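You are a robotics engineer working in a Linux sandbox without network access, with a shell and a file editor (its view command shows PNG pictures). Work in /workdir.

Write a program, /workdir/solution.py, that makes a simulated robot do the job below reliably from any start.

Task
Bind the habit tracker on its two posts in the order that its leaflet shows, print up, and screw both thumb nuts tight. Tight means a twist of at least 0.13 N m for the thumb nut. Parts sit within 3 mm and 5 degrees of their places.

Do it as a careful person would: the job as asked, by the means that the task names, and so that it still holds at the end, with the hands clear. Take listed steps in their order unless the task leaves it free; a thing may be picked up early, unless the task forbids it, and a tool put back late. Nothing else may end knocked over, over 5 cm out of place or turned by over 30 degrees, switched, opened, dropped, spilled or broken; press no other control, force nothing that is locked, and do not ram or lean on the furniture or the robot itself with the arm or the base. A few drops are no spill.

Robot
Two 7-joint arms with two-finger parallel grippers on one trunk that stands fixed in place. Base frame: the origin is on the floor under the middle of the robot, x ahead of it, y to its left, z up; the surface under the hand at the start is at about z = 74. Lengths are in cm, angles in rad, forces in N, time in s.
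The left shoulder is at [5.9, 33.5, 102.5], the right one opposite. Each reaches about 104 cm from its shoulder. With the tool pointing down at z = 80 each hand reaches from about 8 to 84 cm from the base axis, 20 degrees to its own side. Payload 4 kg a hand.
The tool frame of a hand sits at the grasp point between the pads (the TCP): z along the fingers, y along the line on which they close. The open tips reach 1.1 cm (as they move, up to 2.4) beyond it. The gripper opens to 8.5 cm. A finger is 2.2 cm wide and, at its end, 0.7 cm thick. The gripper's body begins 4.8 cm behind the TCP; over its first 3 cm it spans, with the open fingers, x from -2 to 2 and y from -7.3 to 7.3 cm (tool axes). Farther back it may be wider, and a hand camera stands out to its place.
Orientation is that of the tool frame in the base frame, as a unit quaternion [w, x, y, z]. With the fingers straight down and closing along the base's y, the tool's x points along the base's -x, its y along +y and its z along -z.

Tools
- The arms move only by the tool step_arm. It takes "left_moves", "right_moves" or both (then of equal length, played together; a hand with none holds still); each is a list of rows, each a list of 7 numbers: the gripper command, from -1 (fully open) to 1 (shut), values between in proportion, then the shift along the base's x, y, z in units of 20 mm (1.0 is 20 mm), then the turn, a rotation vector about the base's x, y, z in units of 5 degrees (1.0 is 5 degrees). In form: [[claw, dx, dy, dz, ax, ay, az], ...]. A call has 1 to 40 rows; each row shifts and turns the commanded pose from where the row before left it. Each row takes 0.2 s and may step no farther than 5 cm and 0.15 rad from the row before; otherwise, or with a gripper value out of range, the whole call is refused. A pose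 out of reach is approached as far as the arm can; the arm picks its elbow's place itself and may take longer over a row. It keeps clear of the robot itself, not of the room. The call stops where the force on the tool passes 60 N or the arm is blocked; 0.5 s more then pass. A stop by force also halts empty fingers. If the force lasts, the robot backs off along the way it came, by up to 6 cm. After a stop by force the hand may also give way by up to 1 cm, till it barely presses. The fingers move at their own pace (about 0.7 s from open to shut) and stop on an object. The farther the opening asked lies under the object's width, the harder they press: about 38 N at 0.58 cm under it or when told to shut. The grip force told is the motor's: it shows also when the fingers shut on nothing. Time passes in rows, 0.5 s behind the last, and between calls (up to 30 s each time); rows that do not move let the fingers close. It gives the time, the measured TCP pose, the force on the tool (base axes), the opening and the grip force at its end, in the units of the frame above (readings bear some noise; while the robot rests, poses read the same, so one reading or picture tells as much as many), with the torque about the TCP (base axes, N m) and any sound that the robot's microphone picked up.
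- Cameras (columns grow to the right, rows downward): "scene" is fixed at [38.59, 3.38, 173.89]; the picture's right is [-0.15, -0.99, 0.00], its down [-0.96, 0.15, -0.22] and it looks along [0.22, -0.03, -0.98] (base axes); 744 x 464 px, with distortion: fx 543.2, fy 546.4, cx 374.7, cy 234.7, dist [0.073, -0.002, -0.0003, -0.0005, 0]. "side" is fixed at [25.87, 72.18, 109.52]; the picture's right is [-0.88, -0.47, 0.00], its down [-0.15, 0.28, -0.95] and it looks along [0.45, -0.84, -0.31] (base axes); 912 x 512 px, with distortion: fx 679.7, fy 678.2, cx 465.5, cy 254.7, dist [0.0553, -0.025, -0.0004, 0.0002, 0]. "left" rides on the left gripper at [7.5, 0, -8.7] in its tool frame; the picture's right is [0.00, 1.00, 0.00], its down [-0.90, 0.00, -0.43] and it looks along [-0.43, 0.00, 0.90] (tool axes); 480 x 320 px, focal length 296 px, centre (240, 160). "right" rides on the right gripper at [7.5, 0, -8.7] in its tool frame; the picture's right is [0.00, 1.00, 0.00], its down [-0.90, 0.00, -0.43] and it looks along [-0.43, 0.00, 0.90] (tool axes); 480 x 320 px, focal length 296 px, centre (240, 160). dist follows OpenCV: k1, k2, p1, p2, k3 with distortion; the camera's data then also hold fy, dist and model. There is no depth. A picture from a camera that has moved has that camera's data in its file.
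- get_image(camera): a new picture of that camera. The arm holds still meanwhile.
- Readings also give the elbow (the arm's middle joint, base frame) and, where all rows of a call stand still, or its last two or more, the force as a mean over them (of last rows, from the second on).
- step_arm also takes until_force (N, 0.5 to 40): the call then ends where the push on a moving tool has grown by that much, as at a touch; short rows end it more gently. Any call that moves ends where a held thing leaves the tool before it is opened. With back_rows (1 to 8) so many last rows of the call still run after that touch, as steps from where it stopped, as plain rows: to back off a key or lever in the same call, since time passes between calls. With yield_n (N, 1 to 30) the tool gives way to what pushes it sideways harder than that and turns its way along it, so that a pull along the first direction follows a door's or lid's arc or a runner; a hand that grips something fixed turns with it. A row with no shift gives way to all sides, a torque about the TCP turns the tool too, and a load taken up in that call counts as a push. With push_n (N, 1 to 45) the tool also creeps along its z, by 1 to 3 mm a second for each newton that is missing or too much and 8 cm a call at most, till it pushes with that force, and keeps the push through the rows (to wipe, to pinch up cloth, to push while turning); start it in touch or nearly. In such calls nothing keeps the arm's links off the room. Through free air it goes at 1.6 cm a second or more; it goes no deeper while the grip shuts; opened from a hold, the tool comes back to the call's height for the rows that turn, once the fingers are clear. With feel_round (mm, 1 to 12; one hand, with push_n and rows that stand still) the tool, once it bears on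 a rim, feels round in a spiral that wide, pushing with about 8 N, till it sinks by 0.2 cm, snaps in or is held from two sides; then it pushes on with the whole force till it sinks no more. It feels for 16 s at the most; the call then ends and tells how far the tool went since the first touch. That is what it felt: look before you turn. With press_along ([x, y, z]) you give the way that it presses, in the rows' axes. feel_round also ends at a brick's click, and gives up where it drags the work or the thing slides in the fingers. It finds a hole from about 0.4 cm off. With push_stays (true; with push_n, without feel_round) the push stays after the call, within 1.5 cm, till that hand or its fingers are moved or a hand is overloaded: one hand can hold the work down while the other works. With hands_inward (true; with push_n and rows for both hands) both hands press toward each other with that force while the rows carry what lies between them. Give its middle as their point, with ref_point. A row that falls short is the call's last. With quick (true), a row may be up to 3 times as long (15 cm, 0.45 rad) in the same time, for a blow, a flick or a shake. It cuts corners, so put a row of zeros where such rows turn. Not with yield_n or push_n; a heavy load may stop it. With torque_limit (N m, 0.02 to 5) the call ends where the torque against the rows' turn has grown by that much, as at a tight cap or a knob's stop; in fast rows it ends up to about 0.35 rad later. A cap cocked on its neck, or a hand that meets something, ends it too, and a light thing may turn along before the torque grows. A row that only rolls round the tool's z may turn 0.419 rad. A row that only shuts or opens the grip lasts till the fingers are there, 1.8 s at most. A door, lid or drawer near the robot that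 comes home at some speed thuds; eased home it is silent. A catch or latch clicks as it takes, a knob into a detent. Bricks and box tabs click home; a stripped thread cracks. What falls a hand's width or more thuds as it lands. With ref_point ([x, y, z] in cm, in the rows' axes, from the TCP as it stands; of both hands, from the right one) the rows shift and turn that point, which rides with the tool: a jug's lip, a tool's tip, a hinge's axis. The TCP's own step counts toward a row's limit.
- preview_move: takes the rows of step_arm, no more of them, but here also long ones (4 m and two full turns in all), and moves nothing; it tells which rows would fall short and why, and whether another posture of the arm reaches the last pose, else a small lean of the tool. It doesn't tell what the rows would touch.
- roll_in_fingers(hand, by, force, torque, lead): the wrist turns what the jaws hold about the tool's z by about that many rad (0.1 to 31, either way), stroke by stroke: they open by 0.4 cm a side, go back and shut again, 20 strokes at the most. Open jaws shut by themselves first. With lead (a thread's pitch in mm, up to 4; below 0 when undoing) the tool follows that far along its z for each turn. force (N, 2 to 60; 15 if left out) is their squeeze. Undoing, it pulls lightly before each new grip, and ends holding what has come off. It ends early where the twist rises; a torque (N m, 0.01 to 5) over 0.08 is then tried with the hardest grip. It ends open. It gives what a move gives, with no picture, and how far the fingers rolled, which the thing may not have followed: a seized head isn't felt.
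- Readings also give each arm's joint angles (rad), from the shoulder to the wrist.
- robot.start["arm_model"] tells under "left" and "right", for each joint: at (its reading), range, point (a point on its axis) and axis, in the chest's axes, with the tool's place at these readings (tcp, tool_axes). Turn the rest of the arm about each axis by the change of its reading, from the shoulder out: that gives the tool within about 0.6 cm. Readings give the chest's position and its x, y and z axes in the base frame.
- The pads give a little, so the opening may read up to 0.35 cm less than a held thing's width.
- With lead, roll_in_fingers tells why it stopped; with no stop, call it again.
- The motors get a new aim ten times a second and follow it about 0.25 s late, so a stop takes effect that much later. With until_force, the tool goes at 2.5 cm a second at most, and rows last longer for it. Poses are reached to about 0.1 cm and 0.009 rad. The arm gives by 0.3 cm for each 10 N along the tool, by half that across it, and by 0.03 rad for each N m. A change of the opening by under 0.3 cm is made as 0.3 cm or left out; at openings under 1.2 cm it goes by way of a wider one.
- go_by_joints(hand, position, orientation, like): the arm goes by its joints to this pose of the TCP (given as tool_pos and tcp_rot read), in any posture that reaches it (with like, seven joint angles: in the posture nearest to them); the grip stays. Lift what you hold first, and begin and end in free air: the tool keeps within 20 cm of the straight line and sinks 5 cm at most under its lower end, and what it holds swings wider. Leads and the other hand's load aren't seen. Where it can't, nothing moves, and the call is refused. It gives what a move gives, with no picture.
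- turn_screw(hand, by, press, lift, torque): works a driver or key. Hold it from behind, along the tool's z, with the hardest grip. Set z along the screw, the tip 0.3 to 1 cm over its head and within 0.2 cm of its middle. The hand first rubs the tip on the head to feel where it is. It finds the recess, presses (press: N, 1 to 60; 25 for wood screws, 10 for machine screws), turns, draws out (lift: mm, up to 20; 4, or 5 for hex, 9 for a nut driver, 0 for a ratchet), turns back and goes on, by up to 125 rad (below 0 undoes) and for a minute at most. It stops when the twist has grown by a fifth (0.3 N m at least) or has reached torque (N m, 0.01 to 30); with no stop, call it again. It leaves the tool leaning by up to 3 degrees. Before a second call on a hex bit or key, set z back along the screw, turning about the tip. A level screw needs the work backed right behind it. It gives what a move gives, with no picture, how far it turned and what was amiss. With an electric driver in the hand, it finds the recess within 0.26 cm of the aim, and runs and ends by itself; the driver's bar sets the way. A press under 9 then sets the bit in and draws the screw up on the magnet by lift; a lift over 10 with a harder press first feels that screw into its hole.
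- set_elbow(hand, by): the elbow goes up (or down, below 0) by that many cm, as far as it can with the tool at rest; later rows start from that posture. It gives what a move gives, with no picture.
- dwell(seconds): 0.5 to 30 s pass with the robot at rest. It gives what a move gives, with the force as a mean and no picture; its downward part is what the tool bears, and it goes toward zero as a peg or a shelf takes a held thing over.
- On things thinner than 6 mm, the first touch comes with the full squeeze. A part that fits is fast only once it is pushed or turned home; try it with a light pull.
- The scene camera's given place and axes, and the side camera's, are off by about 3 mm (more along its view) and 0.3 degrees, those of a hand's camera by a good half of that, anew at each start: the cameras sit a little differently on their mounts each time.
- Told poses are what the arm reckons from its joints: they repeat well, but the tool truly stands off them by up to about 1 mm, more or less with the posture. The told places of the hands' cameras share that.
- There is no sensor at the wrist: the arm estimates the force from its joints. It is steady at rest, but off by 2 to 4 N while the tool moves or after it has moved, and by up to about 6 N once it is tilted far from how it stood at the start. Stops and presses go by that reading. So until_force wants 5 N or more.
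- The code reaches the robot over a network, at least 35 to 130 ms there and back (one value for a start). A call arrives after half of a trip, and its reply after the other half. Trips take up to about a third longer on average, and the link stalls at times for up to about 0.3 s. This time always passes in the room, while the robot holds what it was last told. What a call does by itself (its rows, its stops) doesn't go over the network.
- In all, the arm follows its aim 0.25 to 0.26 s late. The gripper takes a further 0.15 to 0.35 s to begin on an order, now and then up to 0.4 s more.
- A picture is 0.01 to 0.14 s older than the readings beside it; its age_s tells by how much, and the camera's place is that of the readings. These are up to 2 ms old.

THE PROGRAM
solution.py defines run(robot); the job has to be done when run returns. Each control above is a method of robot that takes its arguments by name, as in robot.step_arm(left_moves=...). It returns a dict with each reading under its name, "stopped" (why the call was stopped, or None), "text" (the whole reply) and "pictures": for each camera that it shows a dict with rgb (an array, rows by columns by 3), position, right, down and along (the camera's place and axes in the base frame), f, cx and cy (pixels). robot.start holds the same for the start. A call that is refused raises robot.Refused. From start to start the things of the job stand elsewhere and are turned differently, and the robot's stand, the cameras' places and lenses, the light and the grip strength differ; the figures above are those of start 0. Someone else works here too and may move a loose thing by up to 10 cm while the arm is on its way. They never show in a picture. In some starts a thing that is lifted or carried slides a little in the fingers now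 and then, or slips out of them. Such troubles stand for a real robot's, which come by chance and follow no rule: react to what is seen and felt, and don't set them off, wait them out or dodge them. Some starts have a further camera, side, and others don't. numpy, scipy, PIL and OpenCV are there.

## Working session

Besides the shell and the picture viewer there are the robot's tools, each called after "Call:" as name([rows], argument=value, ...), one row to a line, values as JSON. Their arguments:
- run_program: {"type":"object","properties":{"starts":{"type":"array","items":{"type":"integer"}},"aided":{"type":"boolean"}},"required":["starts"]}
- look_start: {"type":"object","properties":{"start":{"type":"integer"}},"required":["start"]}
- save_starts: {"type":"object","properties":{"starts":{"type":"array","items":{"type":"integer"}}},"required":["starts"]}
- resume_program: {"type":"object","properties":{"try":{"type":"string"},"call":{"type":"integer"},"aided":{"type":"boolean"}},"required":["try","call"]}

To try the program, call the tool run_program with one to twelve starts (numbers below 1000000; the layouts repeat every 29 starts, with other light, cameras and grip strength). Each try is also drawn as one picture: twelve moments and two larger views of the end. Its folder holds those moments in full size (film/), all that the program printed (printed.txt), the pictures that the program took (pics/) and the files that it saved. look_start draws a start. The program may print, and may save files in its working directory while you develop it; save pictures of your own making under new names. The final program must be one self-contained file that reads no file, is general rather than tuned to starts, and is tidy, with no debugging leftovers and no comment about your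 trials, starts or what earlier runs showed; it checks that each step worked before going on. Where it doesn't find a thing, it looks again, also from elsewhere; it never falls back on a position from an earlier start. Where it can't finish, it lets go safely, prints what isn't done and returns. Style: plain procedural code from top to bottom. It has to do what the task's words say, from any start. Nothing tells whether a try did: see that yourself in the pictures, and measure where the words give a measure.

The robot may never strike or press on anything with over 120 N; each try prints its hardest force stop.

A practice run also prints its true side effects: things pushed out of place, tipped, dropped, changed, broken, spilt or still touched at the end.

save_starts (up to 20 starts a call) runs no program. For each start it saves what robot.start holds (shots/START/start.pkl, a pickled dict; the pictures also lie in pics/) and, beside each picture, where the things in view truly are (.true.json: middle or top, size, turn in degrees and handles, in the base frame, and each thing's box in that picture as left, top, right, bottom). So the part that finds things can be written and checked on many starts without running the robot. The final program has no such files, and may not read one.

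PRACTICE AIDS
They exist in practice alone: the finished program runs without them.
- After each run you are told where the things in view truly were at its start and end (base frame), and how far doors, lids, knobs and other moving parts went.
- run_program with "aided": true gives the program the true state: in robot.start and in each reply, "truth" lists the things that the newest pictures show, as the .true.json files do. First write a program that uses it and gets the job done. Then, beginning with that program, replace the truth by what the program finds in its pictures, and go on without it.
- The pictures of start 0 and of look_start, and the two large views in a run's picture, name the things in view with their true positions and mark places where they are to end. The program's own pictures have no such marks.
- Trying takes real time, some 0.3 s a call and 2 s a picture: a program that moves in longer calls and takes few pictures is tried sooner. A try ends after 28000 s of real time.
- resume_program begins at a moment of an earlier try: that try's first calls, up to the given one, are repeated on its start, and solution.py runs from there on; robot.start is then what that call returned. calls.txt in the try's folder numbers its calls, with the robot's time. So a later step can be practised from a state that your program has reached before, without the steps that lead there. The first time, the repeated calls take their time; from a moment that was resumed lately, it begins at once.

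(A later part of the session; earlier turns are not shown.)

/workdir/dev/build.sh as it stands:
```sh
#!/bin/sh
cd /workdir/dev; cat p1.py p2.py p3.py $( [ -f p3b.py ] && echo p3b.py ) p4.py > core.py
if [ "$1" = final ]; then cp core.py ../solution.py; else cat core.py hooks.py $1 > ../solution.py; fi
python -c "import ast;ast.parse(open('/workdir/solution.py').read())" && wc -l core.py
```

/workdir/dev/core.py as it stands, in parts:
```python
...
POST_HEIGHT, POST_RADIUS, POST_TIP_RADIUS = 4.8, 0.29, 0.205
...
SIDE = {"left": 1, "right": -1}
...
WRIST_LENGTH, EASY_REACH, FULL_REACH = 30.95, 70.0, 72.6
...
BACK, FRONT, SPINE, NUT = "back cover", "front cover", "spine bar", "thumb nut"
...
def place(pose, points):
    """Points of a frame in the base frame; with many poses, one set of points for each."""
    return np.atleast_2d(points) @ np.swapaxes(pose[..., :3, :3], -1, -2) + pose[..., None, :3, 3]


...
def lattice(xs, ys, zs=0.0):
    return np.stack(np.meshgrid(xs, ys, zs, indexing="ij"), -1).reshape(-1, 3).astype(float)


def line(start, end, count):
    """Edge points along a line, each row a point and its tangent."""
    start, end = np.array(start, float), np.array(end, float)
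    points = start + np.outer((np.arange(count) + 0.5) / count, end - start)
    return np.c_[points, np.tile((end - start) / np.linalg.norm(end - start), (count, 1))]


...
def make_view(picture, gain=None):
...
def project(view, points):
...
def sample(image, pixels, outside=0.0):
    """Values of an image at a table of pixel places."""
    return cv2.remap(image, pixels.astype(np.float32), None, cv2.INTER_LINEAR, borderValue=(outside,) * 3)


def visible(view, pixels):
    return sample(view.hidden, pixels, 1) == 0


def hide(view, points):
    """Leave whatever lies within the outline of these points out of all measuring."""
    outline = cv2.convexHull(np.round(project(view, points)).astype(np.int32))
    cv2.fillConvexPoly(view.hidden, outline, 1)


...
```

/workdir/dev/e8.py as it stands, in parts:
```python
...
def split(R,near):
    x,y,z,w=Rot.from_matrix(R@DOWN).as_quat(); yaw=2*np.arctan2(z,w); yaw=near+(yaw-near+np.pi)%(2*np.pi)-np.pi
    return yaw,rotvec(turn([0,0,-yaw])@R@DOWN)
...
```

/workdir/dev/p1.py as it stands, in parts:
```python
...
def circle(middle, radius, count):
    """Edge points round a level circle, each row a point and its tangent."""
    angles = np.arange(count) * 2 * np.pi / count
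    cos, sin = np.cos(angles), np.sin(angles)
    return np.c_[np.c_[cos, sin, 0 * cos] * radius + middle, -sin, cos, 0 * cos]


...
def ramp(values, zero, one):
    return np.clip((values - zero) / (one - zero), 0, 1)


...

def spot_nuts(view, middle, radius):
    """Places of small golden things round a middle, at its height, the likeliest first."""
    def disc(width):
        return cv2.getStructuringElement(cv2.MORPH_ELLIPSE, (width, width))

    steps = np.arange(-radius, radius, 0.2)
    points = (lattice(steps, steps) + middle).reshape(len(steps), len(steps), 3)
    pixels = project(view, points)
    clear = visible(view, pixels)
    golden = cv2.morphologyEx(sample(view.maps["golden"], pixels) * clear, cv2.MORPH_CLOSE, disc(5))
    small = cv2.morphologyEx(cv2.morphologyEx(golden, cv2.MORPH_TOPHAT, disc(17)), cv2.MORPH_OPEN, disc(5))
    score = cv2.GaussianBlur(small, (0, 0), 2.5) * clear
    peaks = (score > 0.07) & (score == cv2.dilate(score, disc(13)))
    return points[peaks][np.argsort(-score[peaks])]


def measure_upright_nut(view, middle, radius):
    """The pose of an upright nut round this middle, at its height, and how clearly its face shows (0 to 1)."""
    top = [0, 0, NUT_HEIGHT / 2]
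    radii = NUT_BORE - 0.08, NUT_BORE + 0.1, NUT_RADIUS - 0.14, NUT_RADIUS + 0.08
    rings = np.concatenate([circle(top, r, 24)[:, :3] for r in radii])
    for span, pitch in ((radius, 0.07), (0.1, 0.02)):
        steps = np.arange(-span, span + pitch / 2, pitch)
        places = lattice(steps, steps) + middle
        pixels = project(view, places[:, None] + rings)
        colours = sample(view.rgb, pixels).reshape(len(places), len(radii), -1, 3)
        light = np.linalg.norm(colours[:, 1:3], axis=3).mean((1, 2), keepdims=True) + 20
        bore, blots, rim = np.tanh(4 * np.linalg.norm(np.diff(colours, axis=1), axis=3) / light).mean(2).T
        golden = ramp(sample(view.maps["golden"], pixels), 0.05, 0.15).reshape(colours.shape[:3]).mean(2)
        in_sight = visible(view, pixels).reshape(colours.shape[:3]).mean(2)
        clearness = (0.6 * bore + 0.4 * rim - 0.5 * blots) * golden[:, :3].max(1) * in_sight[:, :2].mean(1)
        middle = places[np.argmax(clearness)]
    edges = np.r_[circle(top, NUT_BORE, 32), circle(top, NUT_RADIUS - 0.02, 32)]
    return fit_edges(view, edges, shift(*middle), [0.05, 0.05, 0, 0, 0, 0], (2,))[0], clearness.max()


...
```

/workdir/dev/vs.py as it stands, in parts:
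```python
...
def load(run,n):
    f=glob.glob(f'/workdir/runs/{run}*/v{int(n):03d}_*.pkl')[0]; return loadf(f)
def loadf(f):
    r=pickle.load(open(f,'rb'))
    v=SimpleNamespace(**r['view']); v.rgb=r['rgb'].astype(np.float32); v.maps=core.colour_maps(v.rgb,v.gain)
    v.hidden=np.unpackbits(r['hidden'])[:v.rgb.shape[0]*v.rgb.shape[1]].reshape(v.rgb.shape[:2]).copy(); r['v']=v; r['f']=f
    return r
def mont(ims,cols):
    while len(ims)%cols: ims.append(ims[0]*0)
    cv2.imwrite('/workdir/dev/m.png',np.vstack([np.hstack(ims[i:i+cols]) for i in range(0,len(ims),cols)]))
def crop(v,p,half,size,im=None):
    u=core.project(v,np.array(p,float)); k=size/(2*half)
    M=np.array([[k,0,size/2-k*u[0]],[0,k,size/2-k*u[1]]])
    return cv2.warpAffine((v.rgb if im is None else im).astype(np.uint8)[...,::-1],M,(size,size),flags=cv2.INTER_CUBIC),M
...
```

View /workdir/start0/pics/000_scene.png

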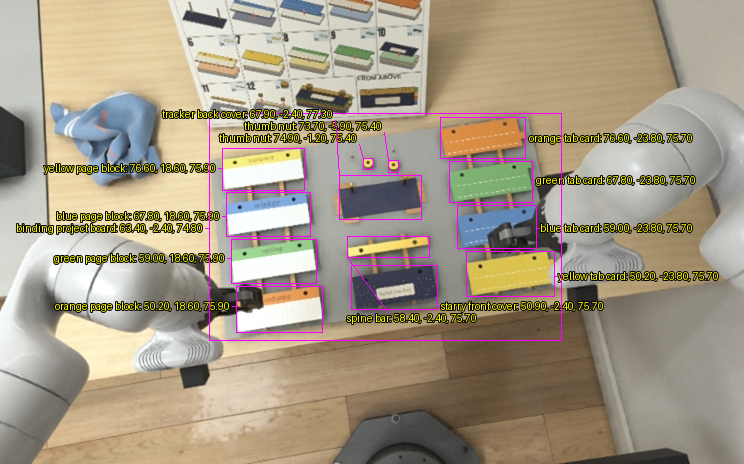

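```bash
cd /workdir/dev && ls ../shots | tr '\n' ' ' && ls ../shots/25 ../shots/25/pics && python - <<'E'
import json,glob
for s in range(29):
    f=glob.glob(f'/workdir/shots/{s}/**/*scene*.true.json',recursive=True)
    if not f: print(s,'none'); continue
    t=json.load(open(f[0]))
    t=t['things'] if isinstance(t,dict) else t
    b=[x for x in t if 'back' in x['name']]
    print(s,[ (x['centre'],x.get('tilt')) for x in t if 'nut' in x['name']], b[0]['centre'] if b else None, [x['name'] for x in t if not any(w in x['name'] for w in ('nut','cover','block','tab','spine','leaflet','post','board'))])
E
```

```text
0 1 10 11 12 13 14 15 16 17 18 19 2 20 21 22 23 24 25 26 27 28 3 4 5 6 7 8 9 ../shots/25:
pics
start.pkl

../shots/25/pics:
000_left.json
000_left.png
000_left.true.json
000_right.json
000_right.png
000_right.true.json
000_scene.json
000_scene.png
000_scene.true.json
000_side.json
000_side.png
000_side.true.json
0 [([74.9, -1.2, 75.4], 0), ([73.7, -5.9, 75.4], 0)] [67.9, -2.4, 77.3] []
1 [([62.2, 0.0, 75.4], 0), ([73.0, -12.3, 75.4], 0)] None []
2 [([77.1, -3.6, 75.4], 0), ([75.4, -11.5, 75.4], 0)] [67.9, -2.4, 77.3] []
3 [([73.8, 6.5, 75.4], 0), ([77.2, -11.6, 75.4], 0)] [67.9, -2.4, 77.3] []
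4 [([68.3, 4.1, 75.4], 0), ([81.0, -26.8, 74.6], 0)] [62.9, -2.4, 77.3] []
5 [([66.7, 8.5, 75.4], 0), ([74.7, -2.5, 75.4], 0)] [62.9, -2.4, 77.3] []
6 [([73.6, 3.2, 75.4], 0), ([79.4, 2.9, 75.4], 0)] [67.9, -2.4, 77.3] []
7 [([57.0, 4.1, 75.4], 0), ([73.5, 3.1, 75.4], 0)] [62.9, -2.4, 77.3] []
8 [([73.4, 3.2, 75.4], 0), ([75.1, -5.7, 75.4], 0)] [62.9, -7.4, 77.3] []
9 [([72.4, 5.3, 75.4], 0), ([74.5, -12.0, 75.4], 0)] [62.9, -2.4, 77.3] []
10 [([67.5, 8.4, 75.4], 0), ([75.7, -10.3, 75.4], 0)] [67.9, -2.4, 77.3] []
11 [([77.6, 6.0, 75.4], 0), ([75.0, -6.6, 75.4], 0)] [67.9, -2.4, 77.3] []
12 [([75.2, 3.2, 75.4], 0), ([74.6, -16.2, 75.4], 0)] [67.9, -7.4, 77.3] []
13 [([75.1, -4.6, 75.4], 0), ([92.3, -27.9, 74.6], 0)] [67.9, -2.4, 77.3] []
14 [([62.5, -1.9, 75.4], 0), ([74.8, -5.4, 75.4], 0)] [67.9, -2.4, 77.3] []
15 [([74.2, 0.5, 75.4], 0), ([76.9, -6.4, 75.4], 0)] [67.9, -2.4, 77.3] []
16 [([62.5, -4.0, 75.4], 0), ([85.7, -36.6, 74.6], 0)] [67.9, -7.4, 77.3] []
17 [([60.2, 8.2, 75.4], 0), ([79.9, 2.5, 75.4], 0)] [67.9, -2.4, 77.3] []
18 [([59.6, 8.8, 75.4], 0), ([74.7, -10.1, 75.4], 0)] [62.9, -2.4, 77.3] []
19 [([71.2, 3.7, 75.4], 0), ([78.9, 3.6, 75.4], 0)] [67.9, -7.4, 77.3] []
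20 [([58.9, 3.7, 75.4], 0), ([70.4, -17.2, 75.4], 0)] [62.9, -7.4, 77.3] ['painting cloth']
21 [([61.9, 0.9, 75.4], 0), ([73.0, -18.4, 75.4], 0)] [67.9, -7.4, 77.3] []
22 [([76.3, 6.0, 75.4], 0), ([85.9, -28.1, 74.6], 0)] [67.9, -2.4, 77.3] []
23 [([73.9, -0.9, 75.4], 0), ([78.5, 6.6, 75.4], 0)] [67.9, -2.4, 77.3] []
24 [([74.0, 0.4, 75.4], 0), ([80.1, -13.2, 75.4], 0)] [67.9, -2.4, 77.3] []
25 [([61.9, 8.5, 75.4], 0), ([81.6, 6.7, 74.9], 90)] [67.9, -2.4, 77.3] []
26 [([63.7, 1.3, 75.4], 0), ([73.9, 21.0, 74.6], 0)] [57.9, -7.4, 77.3] ['painting cloth']
27 [([61.2, 7.7, 75.4], 0), ([78.8, -9.5, 75.4], 0)] [67.9, -2.4, 77.3] []
28 [([75.8, -3.6, 75.4], 0), ([78.9, 5.7, 75.4], 0)] [67.9, -2.4, 77.3] []
```

```bash
cd /workdir/dev && cat > t7.py <<'E'
import sys,glob,pickle,numpy as np
from core import *
for run in sys.argv[1:]:
    out={'left':[], 'right':[]}
    for f in sorted(glob.glob(f'/workdir/runs/{run}/v*_[lr]*.pkl')):
        r=pickle.load(open(f,'rb')); h=r['cam']; T=r['view']['tool']; sh=r['state']['shoulder'][h]
        w=place(T,[0,0,-WRIST_LENGTH])[0]; e=np.array(r['now'][h+'_elbow']); a=(w-sh)/np.linalg.norm(w-sh)
        up=np.array([0,0,1.])-a*a[2]; up/=np.linalg.norm(up); lf=np.cross(up,a)
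        sw=SIDE[h]*np.degrees(np.arctan2((e-sh)@lf,(e-sh)@up))
        out[h].append('%s:%.0f/%.0f/%.0f'%(f[-30:].split('/v')[1][:3],sw,SIDE[h]*w[1],SIDE[h]*e[1]))
    print(run,sh.round(1))
    for h in out: print(' ',h,' '.join(out[h][::2]))
E
python t7.py 016_start25 016_start16 016_start1 | cut -c1-1500; grep -n "blocked\|can't" ../runs/016_start25/log.txt | cut -c1-260 | head
```

```text
016_start25 [  6.  -33.5 102.5]
  left 002:7/11/23 004:6/6/19 010:7/2/26 012:4/19/27 014:6/-2/14 025:3/20/29 027:3/19/27 029:6/-2/15 036:7/27/31 038:4/5/19 047:1/20/27 049:1/19/26 051:1/-2/14 071:-14/49/39 073:4/26/31 078:-25/55/41 080:-15/11/17 082:-21/13/14 084:-40/-5/4 091:-30/56/41 093:-30/50/35 101:-28/56/41 103:-28/51/36 111:-26/49/36 121:-25/56/41 123:-25/51/37 131:-21/49/36 133:-24/51/37 150:-19/50/38 160:-2/25/28 162:-2/18/25 164:-3/3/17 168:-0/2/17 183:-15/49/38 185:-16/51/39
  right 006:2/4/18 008:2/2/16 016:-1/24/29 018:-0/24/29 020:0/24/29 022:0/22/28 024:1/1/16 031:-6/25/28 033:-7/4/16 040:-7/24/26 042:-6/24/27 044:-7/23/25 046:-9/2/15 053:-12/21/23 055:-11/23/24 057:-13/2/14 059:-10/3/16 061:-11/2/13 063:-11/2/14 065:-11/2/13 067:-10/3/15 074:-12/17/21 086:-41/7/12 088:-12/8/17 095:12/28/34 097:11/17/29 099:12/28/35 105:14/28/33 107:-13/34/31 113:6/28/33 115:7/28/33 117:-4/10/19 119:6/28/33 125:8/28/32 127:1/17/25 134:6/28/33 136:6/17/27 138:9/29/35 140:8/17/28 142:9/29/35 144:10/17/29 146:9/29/35 152:9/28/35 154:10/28/34 156:16/20/31 158:17/15/28 167:17/18/29 170:10/29/36 172:11/29/36 174:11/29/36 176:-11/35/29 178:11/28/36 180:-43/10/4 187:18/28/34 189:31/43/46
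016_start16 [  5.8 -33.5 102.5]
  left 002:7/5/19 004:7/1/16 010:9/-3/22 012:13/22/31 014:12/1/17 025:7/14/27 027:13/22/33 029:15/1/18 038:19/27/33 040:15/6/21 049:9/14/27 051:15/22/33 053:15/1/18 087:1/47/41 094:-2/19/25 096:-1/24/28 098:-3/19/25 100:-4/14/22 103:0/12/22 106:-12/54/43 108:-18/51/39 115:-2/13/22 117:-0/24/28 119:-2/19/25 146:-9/54/44 148:-16/51/40 155:-11/19/21 157:-12/19/21 159:-11/22/24 161:-13/14/18 164:-12/12/19 167:-25/47/37
  right 006:-1/9/20 008:-0/7/19 016:-2/30/31 018:-2/29/31 020:-2/29/31 022:-2/27/29 024:-1/6/18 031:-10/26/28 033:-8/28/29 035:-8/7/17 042:-8/30/28 044:-8/29/28 046:-7/27/26 048:-12/6/16 055:-13/26/25 057:-13/27/26 059:-14/6/16 061:-12/9/18 063:-11/7/15 065:-13/7/16 067:-32/18/16 070:-10/7/16 072:-10/7/17 075:-10/7/16 077:-27/4/10 079:-27/10/15 081:-39/13/14 083:-14/13/19 089:16/26/34 091:16/22/32 101:10/22/32 110:13/26/32 112:14/22/30 122:6/34/37 124:7/34/36 126:9/34/36 128:7/34/37 130:-3/15/22 132:7/34/37 134:-4/15/22 136:7/34/36 138:-4/15/22 140:7/34/37 142:-19/40/29 144:7/34/37 151:12/26/32 153:13/22/30 168:6/50/45 170:-3/44/38 172:-24/6/9 174:-37/3/12 176:-10/3/15
016_start1 [  5.9  33.6 102.5]
  left 002:17/10/25 004:18/6/22 010:15/2/28 012:16/19/30 014:17/-2/16 023:12/19/32 025:12/19/31 027:17/-2/16 034:20/27/33 036:17/6/22 045:11/19/30 047:11/19/30 049:14/-2/16 084:-5/49/41 086:2/2/17 088:-19/2/11 090:-20/3/11 092:-19/3/14 094:-9/3/15
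  right 006:15/4/20 008:15/2/18 016:11/24/33 018:12/24/34 020:12/22/32 022:15/1/18 029:16/30/34 031:14/9/23 038:6/24/32 040:6/24/32 042:5/23/30 044:8/2/17 051:5/21/28 053:6/22/29 055:8/1/16 057:5/3/20 059:5/2/18 061:7/2/17 063:-8/25/26 067:11/2/20 069:16/2/17 072:10/23/31 074:-9/12/20 076:-6/5/16 078:-19/7/16 080:-13/7/17
931:1203.4 c624 !! move right to (46.63 -29.03 84.77 h90.0 t0.0) at (47.55 -27.36 85.45 h49.9 t7.4) row 22 (right hand): the arm was blocked (upper arm on something outside) [0.1, 0.3, -0.4] gap 8.52 elbow [24.69, -35.18, 140.11]
978:1247.3 c650 !! move right to (34.00 -21.00 95.00 h90.0 t0.0) at (66.54 -26.44 87.08 h89.4 t25.2) row 4 (right hand): the arm was blocked (upper arm on something outside) [0.4, -0.5, -0.6] gap 8.52 elbow [38.0, -45.7, 126.69]
980:1248.3 c651 !! move right to (34.00 -21.00 95.00 h90.0 t0.0) at (65.46 -25.98 86.01 h88.9 t25.1) row 2 (right hand): the arm was blocked (upper arm on something outside) [0.0, -0.5, -0.4] gap 8.52 elbow [38.1, -45.59, 126.58]
```

```bash
cd /workdir/dev && python - <<'E'
import cv2,glob,numpy as np
ims=[]
for s in (25,4,20,26,8,12):
    f=f'/workdir/shots/{s}/pics/000_side.png'
    try: im=cv2.imread(f); im=cv2.resize(im,(640,360))
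    except Exception: im=cv2.resize(cv2.imread(f.replace('side','scene')),(640,360))
    cv2.putText(im,str(s),(5,20),0,.7,(0,0,255),2); ims.append(im)
cv2.imwrite('m.png',np.vstack([np.hstack(ims[:2]),np.hstack(ims[2:4]),np.hstack(ims[4:])]))
E
```

```text
(no output)
```

View /workdir/dev/m.png

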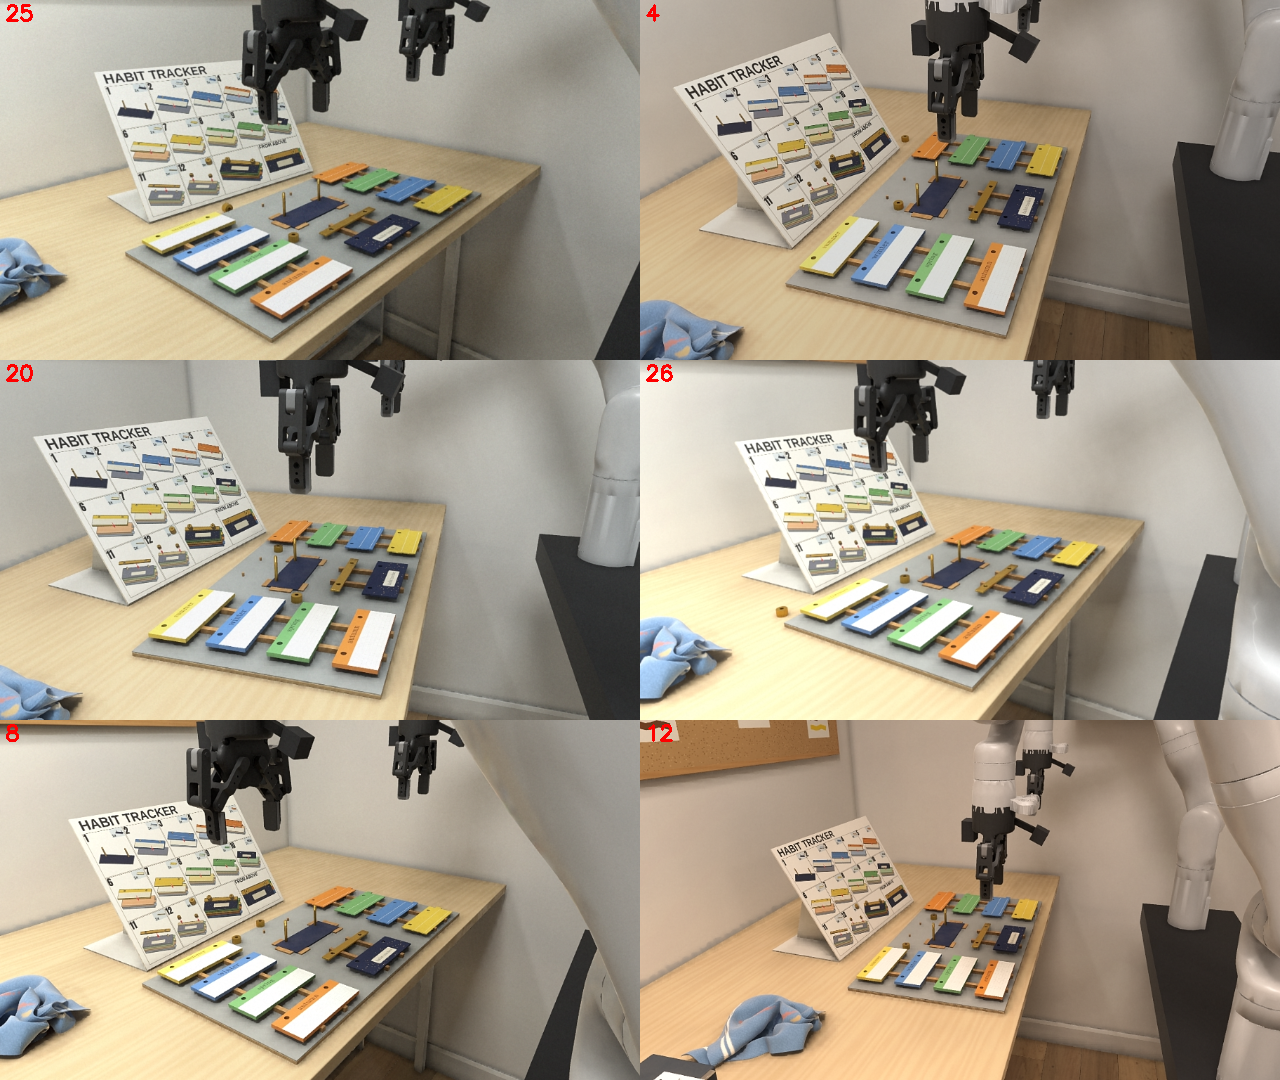

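```bash
cd /workdir/dev && cat > t8.py <<'E'
import sys,glob,pickle,re,numpy as np
for d in sorted(sum([glob.glob(f'/workdir/runs/{p}*/log.txt') for p in sys.argv[1:]],[])):
    t=open(d).read(); fs=sorted(glob.glob(d.replace('log.txt','v*.pkl')))
    st=pickle.load(open(fs[-1],'rb'))['state']
    if 'back cover' not in st['seen']: continue
    b=st['seen']['back cover'][:3,3]
    E=np.array([eval(x) for x in re.findall(r'c\d+ elbow (\[.*\])',t)]).reshape(-1,3)
    B=[eval(x) for x in re.findall(r'blocked.*elbow (\[.*\])',t)]
    print(d.split('/')[-2],b[:2].round(1),'blocked',B)
    if len(E):
        E=E[np.argsort(E[:,1])]; out=[]
        for e in E:
            if all(np.linalg.norm(e-o)>4 for o in out): out.append(e)
        print('    ',[tuple(int(round(c)) for c in e) for e in out[:10]])
E
python t8.py 01; grep -h "blocked" ../runs/0*/calls.txt ../runs/0*/printed.txt 2>/dev/null | cut -c1-250 | head; python - <<'E'
import pickle,numpy as np
for s in range(29):
    r=pickle.load(open(f'/workdir/shots/{s}/start.pkl','rb')); print(s,r['right_elbow'],r['right_tool_pos'],end=' | ')
print(r['arm_model']['right'])
E
```

```text
go [ 45 -35 100] right t 2.4 [49.02, -23.74, 102.78] [-0.001, -0.002, 1.0, 0.0] F [-0.1, -1.6, -0.8] M [0.32, -0.02, 0.08] gap 8.53 0.0 stop stopped in row 3 (right hand): the arm was blocked; the commanded pose is now the measured one
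go [ 59.  -23.8  86. ] right t 23.8 [49.76, -23.58, 102.21] [0.006, -0.06, 0.998, -0.005] F [1.0, -1.8, 0.3] M [0.26, 0.37, 0.0] gap 8.53 0.2 stop stopped in row 3 (right hand): the arm was blocked (upper arm on something outside); the commanded pose
go [ 59.  -23.8  81. ] right t 25.1 [51.26, -23.56, 98.92] [0.005, -0.177, 0.984, -0.005] F [0.0, -2.5, -0.4] M [0.45, 0.08, 0.07] gap 8.53 0.2 stop stopped in row 4 (right hand): the arm was blocked (upper arm on something outside); the commanded po
go [ 59.  -23.8  90. ] right t 26.9 [51.2, -22.0, 99.19] [0.012, -0.195, 0.981, -0.009] F [-0.3, -2.3, -0.1] M [0.3, 0.04, -0.05] gap 8.53 0.0 stop stopped in row 2 (right hand): the arm was blocked (upper arm on something outside); the commanded pos
0 [23.3, -35.2, 140.78] [50.38, -20.33, 103.83] | 1 [13.41, -34.28, 143.91] [41.16, -20.42, 108.23] | 2 [20.4, -34.91, 142.0] [49.19, -23.1, 106.29] | 3 [19.8, -35.31, 142.19] [48.49, -24.46, 104.56] | 4 [22.58, -35.0, 141.11] [50.26, -20.72, 105.65] | 5 [19.29, -32.8, 142.38] [43.95, -13.54, 108.73] | 6 [24.09, -33.32, 140.4] [51.08, -18.63, 102.42] | 7 [19.58, -34.3, 142.3] [43.63, -14.52, 106.91] | 8 [22.69, -40.88, 140.31] [48.79, -24.0, 104.18] | 9 [20.39, -34.4, 142.0] [43.84, -14.17, 105.35] | 10 [16.2, -35.79, 143.2] [42.01, -18.73, 106.86] | 11 [19.99, -35.3, 142.11] [48.75, -23.93, 105.65] | 12 [21.5, -39.9, 140.99] [48.56, -24.47, 106.1] | 13 [21.79, -34.59, 141.38] [49.73, -21.94, 103.39] | 14 [23.01, -34.9, 140.92] [49.71, -21.96, 99.54] | 15 [23.79, -33.5, 140.61] [50.87, -19.08, 102.43] | 16 [21.0, -40.1, 141.2] [48.0, -25.45, 103.73] | 17 [20.39, -33.61, 142.02] [43.88, -13.7, 104.43] | 18 [20.51, -34.9, 141.91] [48.66, -24.25, 102.04] | 19 [18.39, -35.29, 142.6] [43.1, -16.0, 108.72] | 20 [22.29, -39.41, 140.81] [48.85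, -23.83, 103.68] | 21 [23.72, -39.81, 140.11] [49.55, -22.17, 105.61] | 22 [16.2, -33.91, 143.31] [42.52, -17.59, 107.12] | 23 [18.49, -35.49, 142.6] [42.99, -16.38, 106.79] | 24 [25.68, -35.11, 139.59] [51.11, -18.47, 100.37] | 25 [27.79, -34.89, 138.39] [52.03, -15.65, 101.49] | 26 [18.29, -35.6, 142.6] [42.82, -16.87, 105.83] | 27 [19.49, -32.38, 142.31] [44.1, -13.0, 108.7] | 28 [19.92, -32.18, 142.2] [44.27, -12.46, 108.9] | {'at': [0.10315, 0.34435, -0.56828, 1.35734, 0.18326, 1.49156, 2.48308], 'range': [[-3.05433, 3.05433], [-2.19911, 2.19911], [-3.05433, 3.05433], [0.03491, 2.53073], [-3.05433, 3.05433], [-2.04204, 2.04204], [-3.05433, 3.05433]], 'point': [[6.0, -33.0, -12.84], [6.06, -33.53, 0.0], [13.19, -33.44, 19.8], [19.87, -32.21, 39.72], [35.93, -18.98, 38.2], [44.27, -12.5, 37.36], [44.26, -12.49, 20.62]], 'axis': [[0.0, 0.0, 1.0], [-0.1029, 0.9947, 0.0], [-0.3358, -0.0347, -0.9413], [-0.5907, 0.7862, 0.1817], [-0.7882, -0.6104, 0.0787], [-0.6123, 0.7907, 0.0], [-0.0004, -0.0002, 1.0]], 'slides': [False, False, False, False, False, False, False], 'tcp': [44.27, -12.48, 6.41], 'tool_axes': [[-1.0, -0.0005, -0.0004], [-0.0005, 1.0, 0.0003], [0.0004, 0.0002, -1.0]]}Traceback (most recent call last):
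  File "/workdir/dev/t8.py", line 4, in <module>
    st=pickle.load(open(fs[-1],'rb'))['state']
                        ~~^^^^
IndexError: list index out of range
```

```bash
cd /workdir/dev && cat > t9.py <<'E'
# rank of the true nuts among spot_nuts' guesses in overview pictures
import sys,glob,time,json,pickle
from vs import *; import core; from core import *
def cases():
    for s in range(29):
        r=pickle.load(open(f'/workdir/shots/{s}/start.pkl','rb'))
        for cam in ('scene','side'):
            if cam in r['pictures']:
                t=json.load(open(f'/workdir/shots/{s}/pics/000_scene.true.json')); t=t['things'] if isinstance(t,dict) else t
                nuts=[np.array(x['centre']) for x in t if 'nut' in x['name']]
                yield f's{s}{cam}',make_view(r['pictures'][cam]),nuts,None,None
def runcases(pre):
    for d in sorted(sum([glob.glob(f'/workdir/runs/{p}*/') for p in pre],[])):
        n=0
        for f in sorted(glob.glob(d+'v*.pkl')):
            r=pickle.load(open(f,'rb'))
            if r['state']['stacked']<3.7 or not r['truth']: continue
            if r['cam'] in SIDE and r['view']['position'][2]<102: continue
            nuts=[np.array(x['centre']) for x in r['truth'] if 'nut' in x['name'] and x['centre'][2]<76]
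            n+=1
            if n>6: break
            r=loadf(f); yield d.split('/')[-2]+'/'+f.split('/')[-1][1:-4],r['v'],nuts,r['state']['seen'][BACK],r
def disc(w): return cv2.getStructuringElement(cv2.MORPH_ELLIPSE,(w,w))
def bar(angle,n):
    k=np.zeros((2*n+1,2*n+1),np.uint8); d=np.round(n*np.array([np.cos(angle),np.sin(angle)])).astype(int)
    return cv2.line(k,(n-int(d[0]),n-int(d[1])),(n+int(d[0]),n+int(d[1])),1)
def spot2(view,middle,radius,L=9,O=5,C=5):
    steps=np.arange(-radius,radius,0.2)
    points=(lattice(steps,steps)+middle).reshape(len(steps),len(steps),3)
    pixels=project(view,points); clear=visible(view,pixels)
    golden=cv2.morphologyEx(sample(view.maps['golden'],pixels)*clear,cv2.MORPH_CLOSE,disc(C))
    long=np.max([cv2.morphologyEx(golden,cv2.MORPH_OPEN,bar(a,L)) for a in np.arange(12)*np.pi/12],axis=0)
    small=cv2.morphologyEx(golden-long,cv2.MORPH_OPEN,disc(O))
    score=cv2.GaussianBlur(small,(0,0),2.5)*clear
    peaks=(score>0.02)&(score==cv2.dilate(score,disc(13)))
    o=np.argsort(-score[peaks]); return points[peaks][o],score[peaks][o],golden,score
if __name__=='__main__':
  for name,v,nuts,back,r in runcases(sys.argv[1:]):
    if back is not None: hide(v,place(back,lattice([-3.0,3.0],[-8.5,7.6],[0,POST_HEIGHT+0.2])))
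    t=time.time(); P,S,g,sc=spot2(v,np.array([65,-3,75.1]),50); t=time.time()-t
    o=[]
    for p,s in zip(P[:6],S):
        hit=any(np.linalg.norm((p-n)[:2])<2.2 for n in nuts); o.append(('*%.2f'%s) if hit else '%.2f(%.0f,%.0f)'%(s,p[0],p[1]))
    vis=[n for n in nuts if visible(v,project(v,n[None])[None])[0,0]]
    print(name,len(vis),' '.join(o))
  print(t)
E
python t9.py 016 012
```

```text
016_start1/071_scene 2 *0.30 *0.11 0.07(64,4) 0.06(92,47) 0.05(64,-9) 0.02(42,-22)
016_start1/082_scene 1 *0.10 0.09(64,-8) 0.08(64,4) 0.06(92,47) 0.02(81,41)
016_start13/069_scene 2 *0.26 *0.15 0.09(92,47) 0.09(82,47) 0.08(64,-8) 0.08(64,4)
016_start13/081_scene 1 *0.15 0.10(92,47) 0.09(82,47) 0.08(64,-8) 0.07(64,4) 0.03(89,47)
016_start16/074_scene 2 *0.17 *0.16 0.05(82,42) 0.05(28,-22) 0.02(64,-15) 0.02(92,42)
016_start16/085_scene 1 *0.17 0.05(28,-22) 0.05(82,42) 0.02(64,-15) 0.02(84,41)
016_start16/093_side 1 0.16(85,39) 0.11(88,39) 0.06(49,-10) 0.05(50,-4) 0.02(45,-6) 0.02(47,1)
016_start16/105_scene 1 *0.16 0.05(82,42) 0.04(28,-21) 0.03(92,42)
016_start16/113_side 1 0.16(85,39) 0.11(88,39) 0.06(50,-4) 0.06(49,-10) 0.03(45,-5) 0.02(47,1)
016_start16/121_right 0 0.05(64,-14) 0.05(64,-2)
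016_start2/061_scene 2 *0.26 *0.09 0.08(64,-8) 0.07(64,4) 0.02(68,6)
016_start2/072_scene 1 *0.09 0.08(64,-8) 0.07(64,4)
016_start2/078_scene 1 *0.09 0.08(64,-8) 0.07(64,4)
016_start2/089_scene 1 *0.09 0.08(64,-8) 0.07(64,3)
016_start2/101_scene 1 *0.09 0.08(64,-8) 0.08(64,3) 0.02(68,6)
016_start2/111_side 1 *0.11 0.08(64,4) 0.07(64,-7) 0.03(68,6) 0.03(77,2)
016_start25/069_scene 2 *0.17 *0.16 0.07(64,3) 0.05(64,-8) 0.03(68,6)
016_start4/073_scene 2 *0.17 *0.16 0.07(59,-8) 0.06(59,3) 0.02(86,47)
016_start4/088_scene 1 *0.16 0.06(59,-8) 0.05(59,3) 0.03(86,47)
0.045144081115722656
```

```bash
cd /workdir/dev && cat > t10.py <<'E'
from t9 import *
ims=[]
for name,v,nuts,_,_ in cases():
    if 'scene' not in name: continue
    P,S,g,sc=spot2(v,np.array([65,-3,75.1]),50); o=[]
    for n in nuts:
        k=[i for i,p in enumerate(P) if np.linalg.norm((p-n)[:2])<1.5]
        o.append('%d:%.2f'%(k[0],S[k[0]]) if k else 'MISS')
        im,_=crop(v,n,14,100); cv2.putText(im,name[1:-5]+' '+o[-1],(2,12),0,.4,(0,0,255),1); ims.append(im)
    print(name[:-5],*o,end=' | ')
mont(ims,12)
E
python t10.py
```

```text
s0 0:0.29 1:0.27 | s1 11:0.07 0:0.30 | s2 3:0.10 0:0.26 | s3 MISS MISS | s4 5:0.08 0:0.18 | s5 0:0.24 1:0.17 | s6 1:0.16 0:0.16 | s7 12:0.06 0:0.15 | s8 1:0.16 0:0.16 | s9 0:0.25 1:0.15 | s10 6:0.10 0:0.30 | s11 1:0.26 0:0.28 | s12 1:0.26 0:0.28 | s13 0:0.26 1:0.15 | s14 0:0.27 1:0.24 | s15 1:0.28 0:0.29 | s16 2:0.12 0:0.16 | s17 0:0.29 13:0.05 | s18 3:0.10 0:0.17 | s19 0:0.20 2:0.14 | s20 1:0.25 0:0.27 | s21 1:0.22 0:0.26 | s22 0:0.30 1:0.16 | s23 0:0.23 2:0.13 | s24 1:0.27 2:0.17 | s25 2:0.14 0:0.17 | s26 4:0.08 MISS | s27 0:0.24 1:0.15 | s28 0:0.23 1:0.12 | 
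```

View /workdir/dev/m.png

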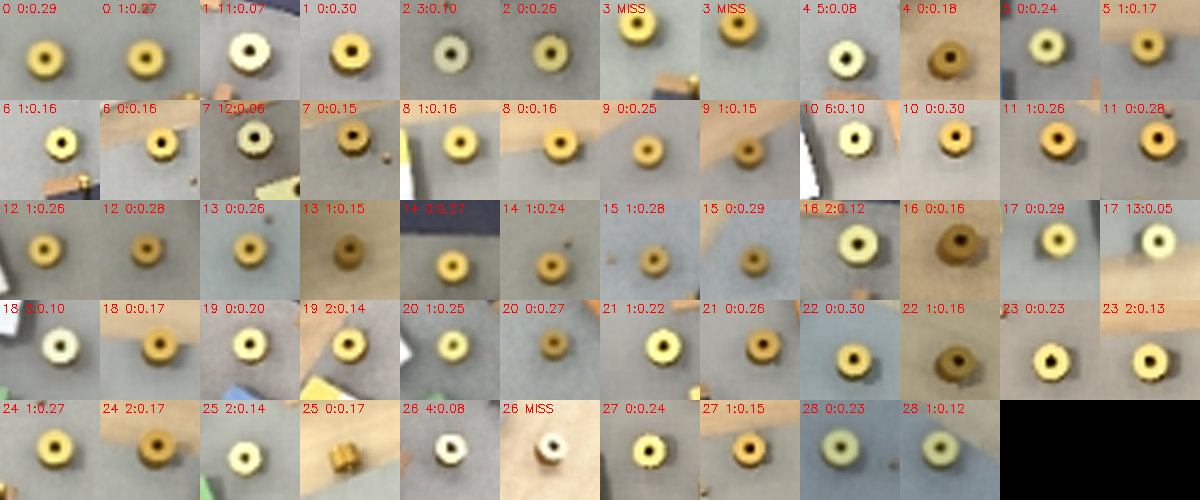

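```bash
cd /workdir/dev && python - <<'E'
import re
s=open('p1.py').read()
a=s.index('def spot_nuts'); b=s.index('def measure_upright_nut')
s=s[:a]+'''def disc(width):
    return cv2.getStructuringElement(cv2.MORPH_ELLIPSE, (width, width))


def compact(image, length):
    """What stands out of an image and is shorter than this in every direction."""
    ends = [np.round(length / 2 * (1 + np.outer([-1, 1], end))).astype(int) for end in circle([0, 0, 0], 1, 24)[:12, :2]]
    bars = [cv2.line(np.zeros((length + 1, length + 1), np.uint8), *end.tolist(), 1) for end in ends]
    return image - np.max([cv2.morphologyEx(image, cv2.MORPH_OPEN, bar) for bar in bars], axis=0)


def spot_nuts(view, middle, radius, least=0.06):
    """Places of small golden things and of small dark bores round a middle, at its height, the likeliest first."""
    steps = np.arange(-radius, radius, 0.2)
    points = (lattice(steps, steps) + middle).reshape(len(steps), len(steps), 3)
    pixels = project(view, points)
    clear = visible(view, pixels)
    golden = cv2.morphologyEx(sample(view.maps["golden"], pixels) * clear, cv2.MORPH_CLOSE, disc(5))
    blobs = cv2.GaussianBlur(cv2.morphologyEx(compact(golden, 18), cv2.MORPH_OPEN, disc(5)), (0, 0), 2.5)
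    darkness = -np.log(cv2.GaussianBlur(sample(view.rgb, pixels).mean(2), (0, 0), 0.7) + 20)
    bores = cv2.GaussianBlur(cv2.dilate(ramp(compact(darkness, 6), 0.15, 0.6), disc(7)), (0, 0), 1.5)
    score = (blobs + bores * np.minimum(0.06 + blobs, 0.15)) * clear
    peaks = (score > least) & (score == cv2.dilate(score, disc(13)))
    return points[peaks][np.argsort(-score[peaks])] if 1 else None, np.sort(score[peaks])[::-1]


'''+s[b:]
open('p1.py','w').write(s)
E
./build.sh >/dev/null; sed -i 's/P,S,g,sc=spot2(v,np.array(\[65,-3,75.1\]),50)/P,S=spot_nuts(v,np.array([65,-3,75.1]),50,0.03)/; s/lattice(\[-3.0,3.0\],\[-8.5,7.6\]/lattice([-3.6,3.0],[-8.5,8.5]/' t9.py t10.py; sed -i 's/<1.5\]/<2.2]/' t10.py; python t9.py 016 012; python t10.py
```

```text
016_start1/071_scene 2 *0.45 *0.25 0.06(92,47) 0.06(82,46) 0.06(42,-28) 0.04(81,41)
016_start1/082_scene 1 *0.24 0.06(92,47) 0.06(82,46) 0.06(42,-28) 0.05(42,-25) 0.04(81,41)
016_start13/069_scene 2 *0.38 *0.24 0.13(82,46) 0.09(92,47) 0.06(38,40) 0.04(89,47)
016_start13/081_scene 1 *0.23 0.12(82,46) 0.10(92,47) 0.06(38,40) 0.03(85,43)
016_start16/074_scene 2 *0.36 *0.30 0.08(82,41) 0.06(28,-21) 0.05(42,-27) 0.04(40,-24)
016_start16/085_scene 1 *0.30 0.08(82,41) 0.06(28,-22) 0.04(41,-24) 0.04(41,-26) 0.04(82,36)
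016_start16/093_side 1 0.16(85,39) 0.11(88,39) 0.06(49,-10) 0.06(50,-4) 0.03(45,-6) 0.03(50,-2)
016_start16/105_scene 1 *0.30 0.08(82,41) 0.06(28,-21) 0.05(42,-26)
016_start16/113_side 1 0.17(85,39) 0.11(88,39) 0.06(50,-4) 0.06(49,-10) 0.04(45,-5) 0.04(50,-1)
016_start16/121_right 0 0.05(77,-4) 0.04(77,-12)
016_start2/061_scene 2 *0.40 *0.24
016_start2/072_scene 1 *0.24
016_start2/078_scene 1 *0.24 0.03(24,-41) 0.03(15,-31)
016_start2/089_scene 1 *0.24 0.03(15,-31) 0.03(24,-41)
016_start2/101_scene 1 *0.23 0.03(24,-41)
016_start2/111_side 1 *0.23 0.05(77,2) 0.03(35,-6)
016_start25/069_scene 2 *0.29 *0.18 0.06(64,-8) 0.05(36,41) 0.04(81,47) 0.03(85,43)
016_start4/073_scene 2 *0.31 *0.30 0.07(59,4) 0.07(59,-8) 0.06(38,46) 0.06(76,46)
016_start4/088_scene 1 *0.31 0.07(59,3) 0.06(59,-8) 0.06(76,46) 0.05(38,45) 0.05(38,-28)
0.04872012138366699
s0 0:0.43 1:0.41 | s1 2:0.18 0:0.45 | s2 1:0.24 0:0.41 | s3 0:0.43 1:0.42 | s4 1:0.21 0:0.32 | s5 0:0.35 1:0.30 | s6 1:0.30 0:0.31 | s7 2:0.17 0:0.30 | s8 1:0.30 0:0.31 | s9 0:0.34 1:0.23 | s10 1:0.24 0:0.44 | s11 1:0.41 0:0.43 | s12 0:0.37 1:0.35 | s13 0:0.38 1:0.24 | s14 0:0.35 1:0.32 | s15 0:0.37 1:0.35 | s16 1:0.27 0:0.30 | s17 0:0.40 1:0.14 | s18 1:0.24 0:0.31 | s19 0:0.34 1:0.28 | s20 1:0.32 0:0.34 | s21 1:0.37 0:0.40 | s22 0:0.44 1:0.30 | s23 0:0.38 1:0.27 | s24 0:0.41 1:0.31 | s25 0:0.26 2:0.18 | s26 0:0.20 8:0.07 | s27 0:0.38 1:0.30 | s28 0:0.35 1:0.26 | /workdir/dev/core.py:114: RuntimeWarning: overflow encountered in divide
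  return np.clip((values - zero) / (one - zero), 0, 1)
/workdir/dev/core.py:114: RuntimeWarning: overflow encountered in divide
  return np.clip((values - zero) / (one - zero), 0, 1)
```

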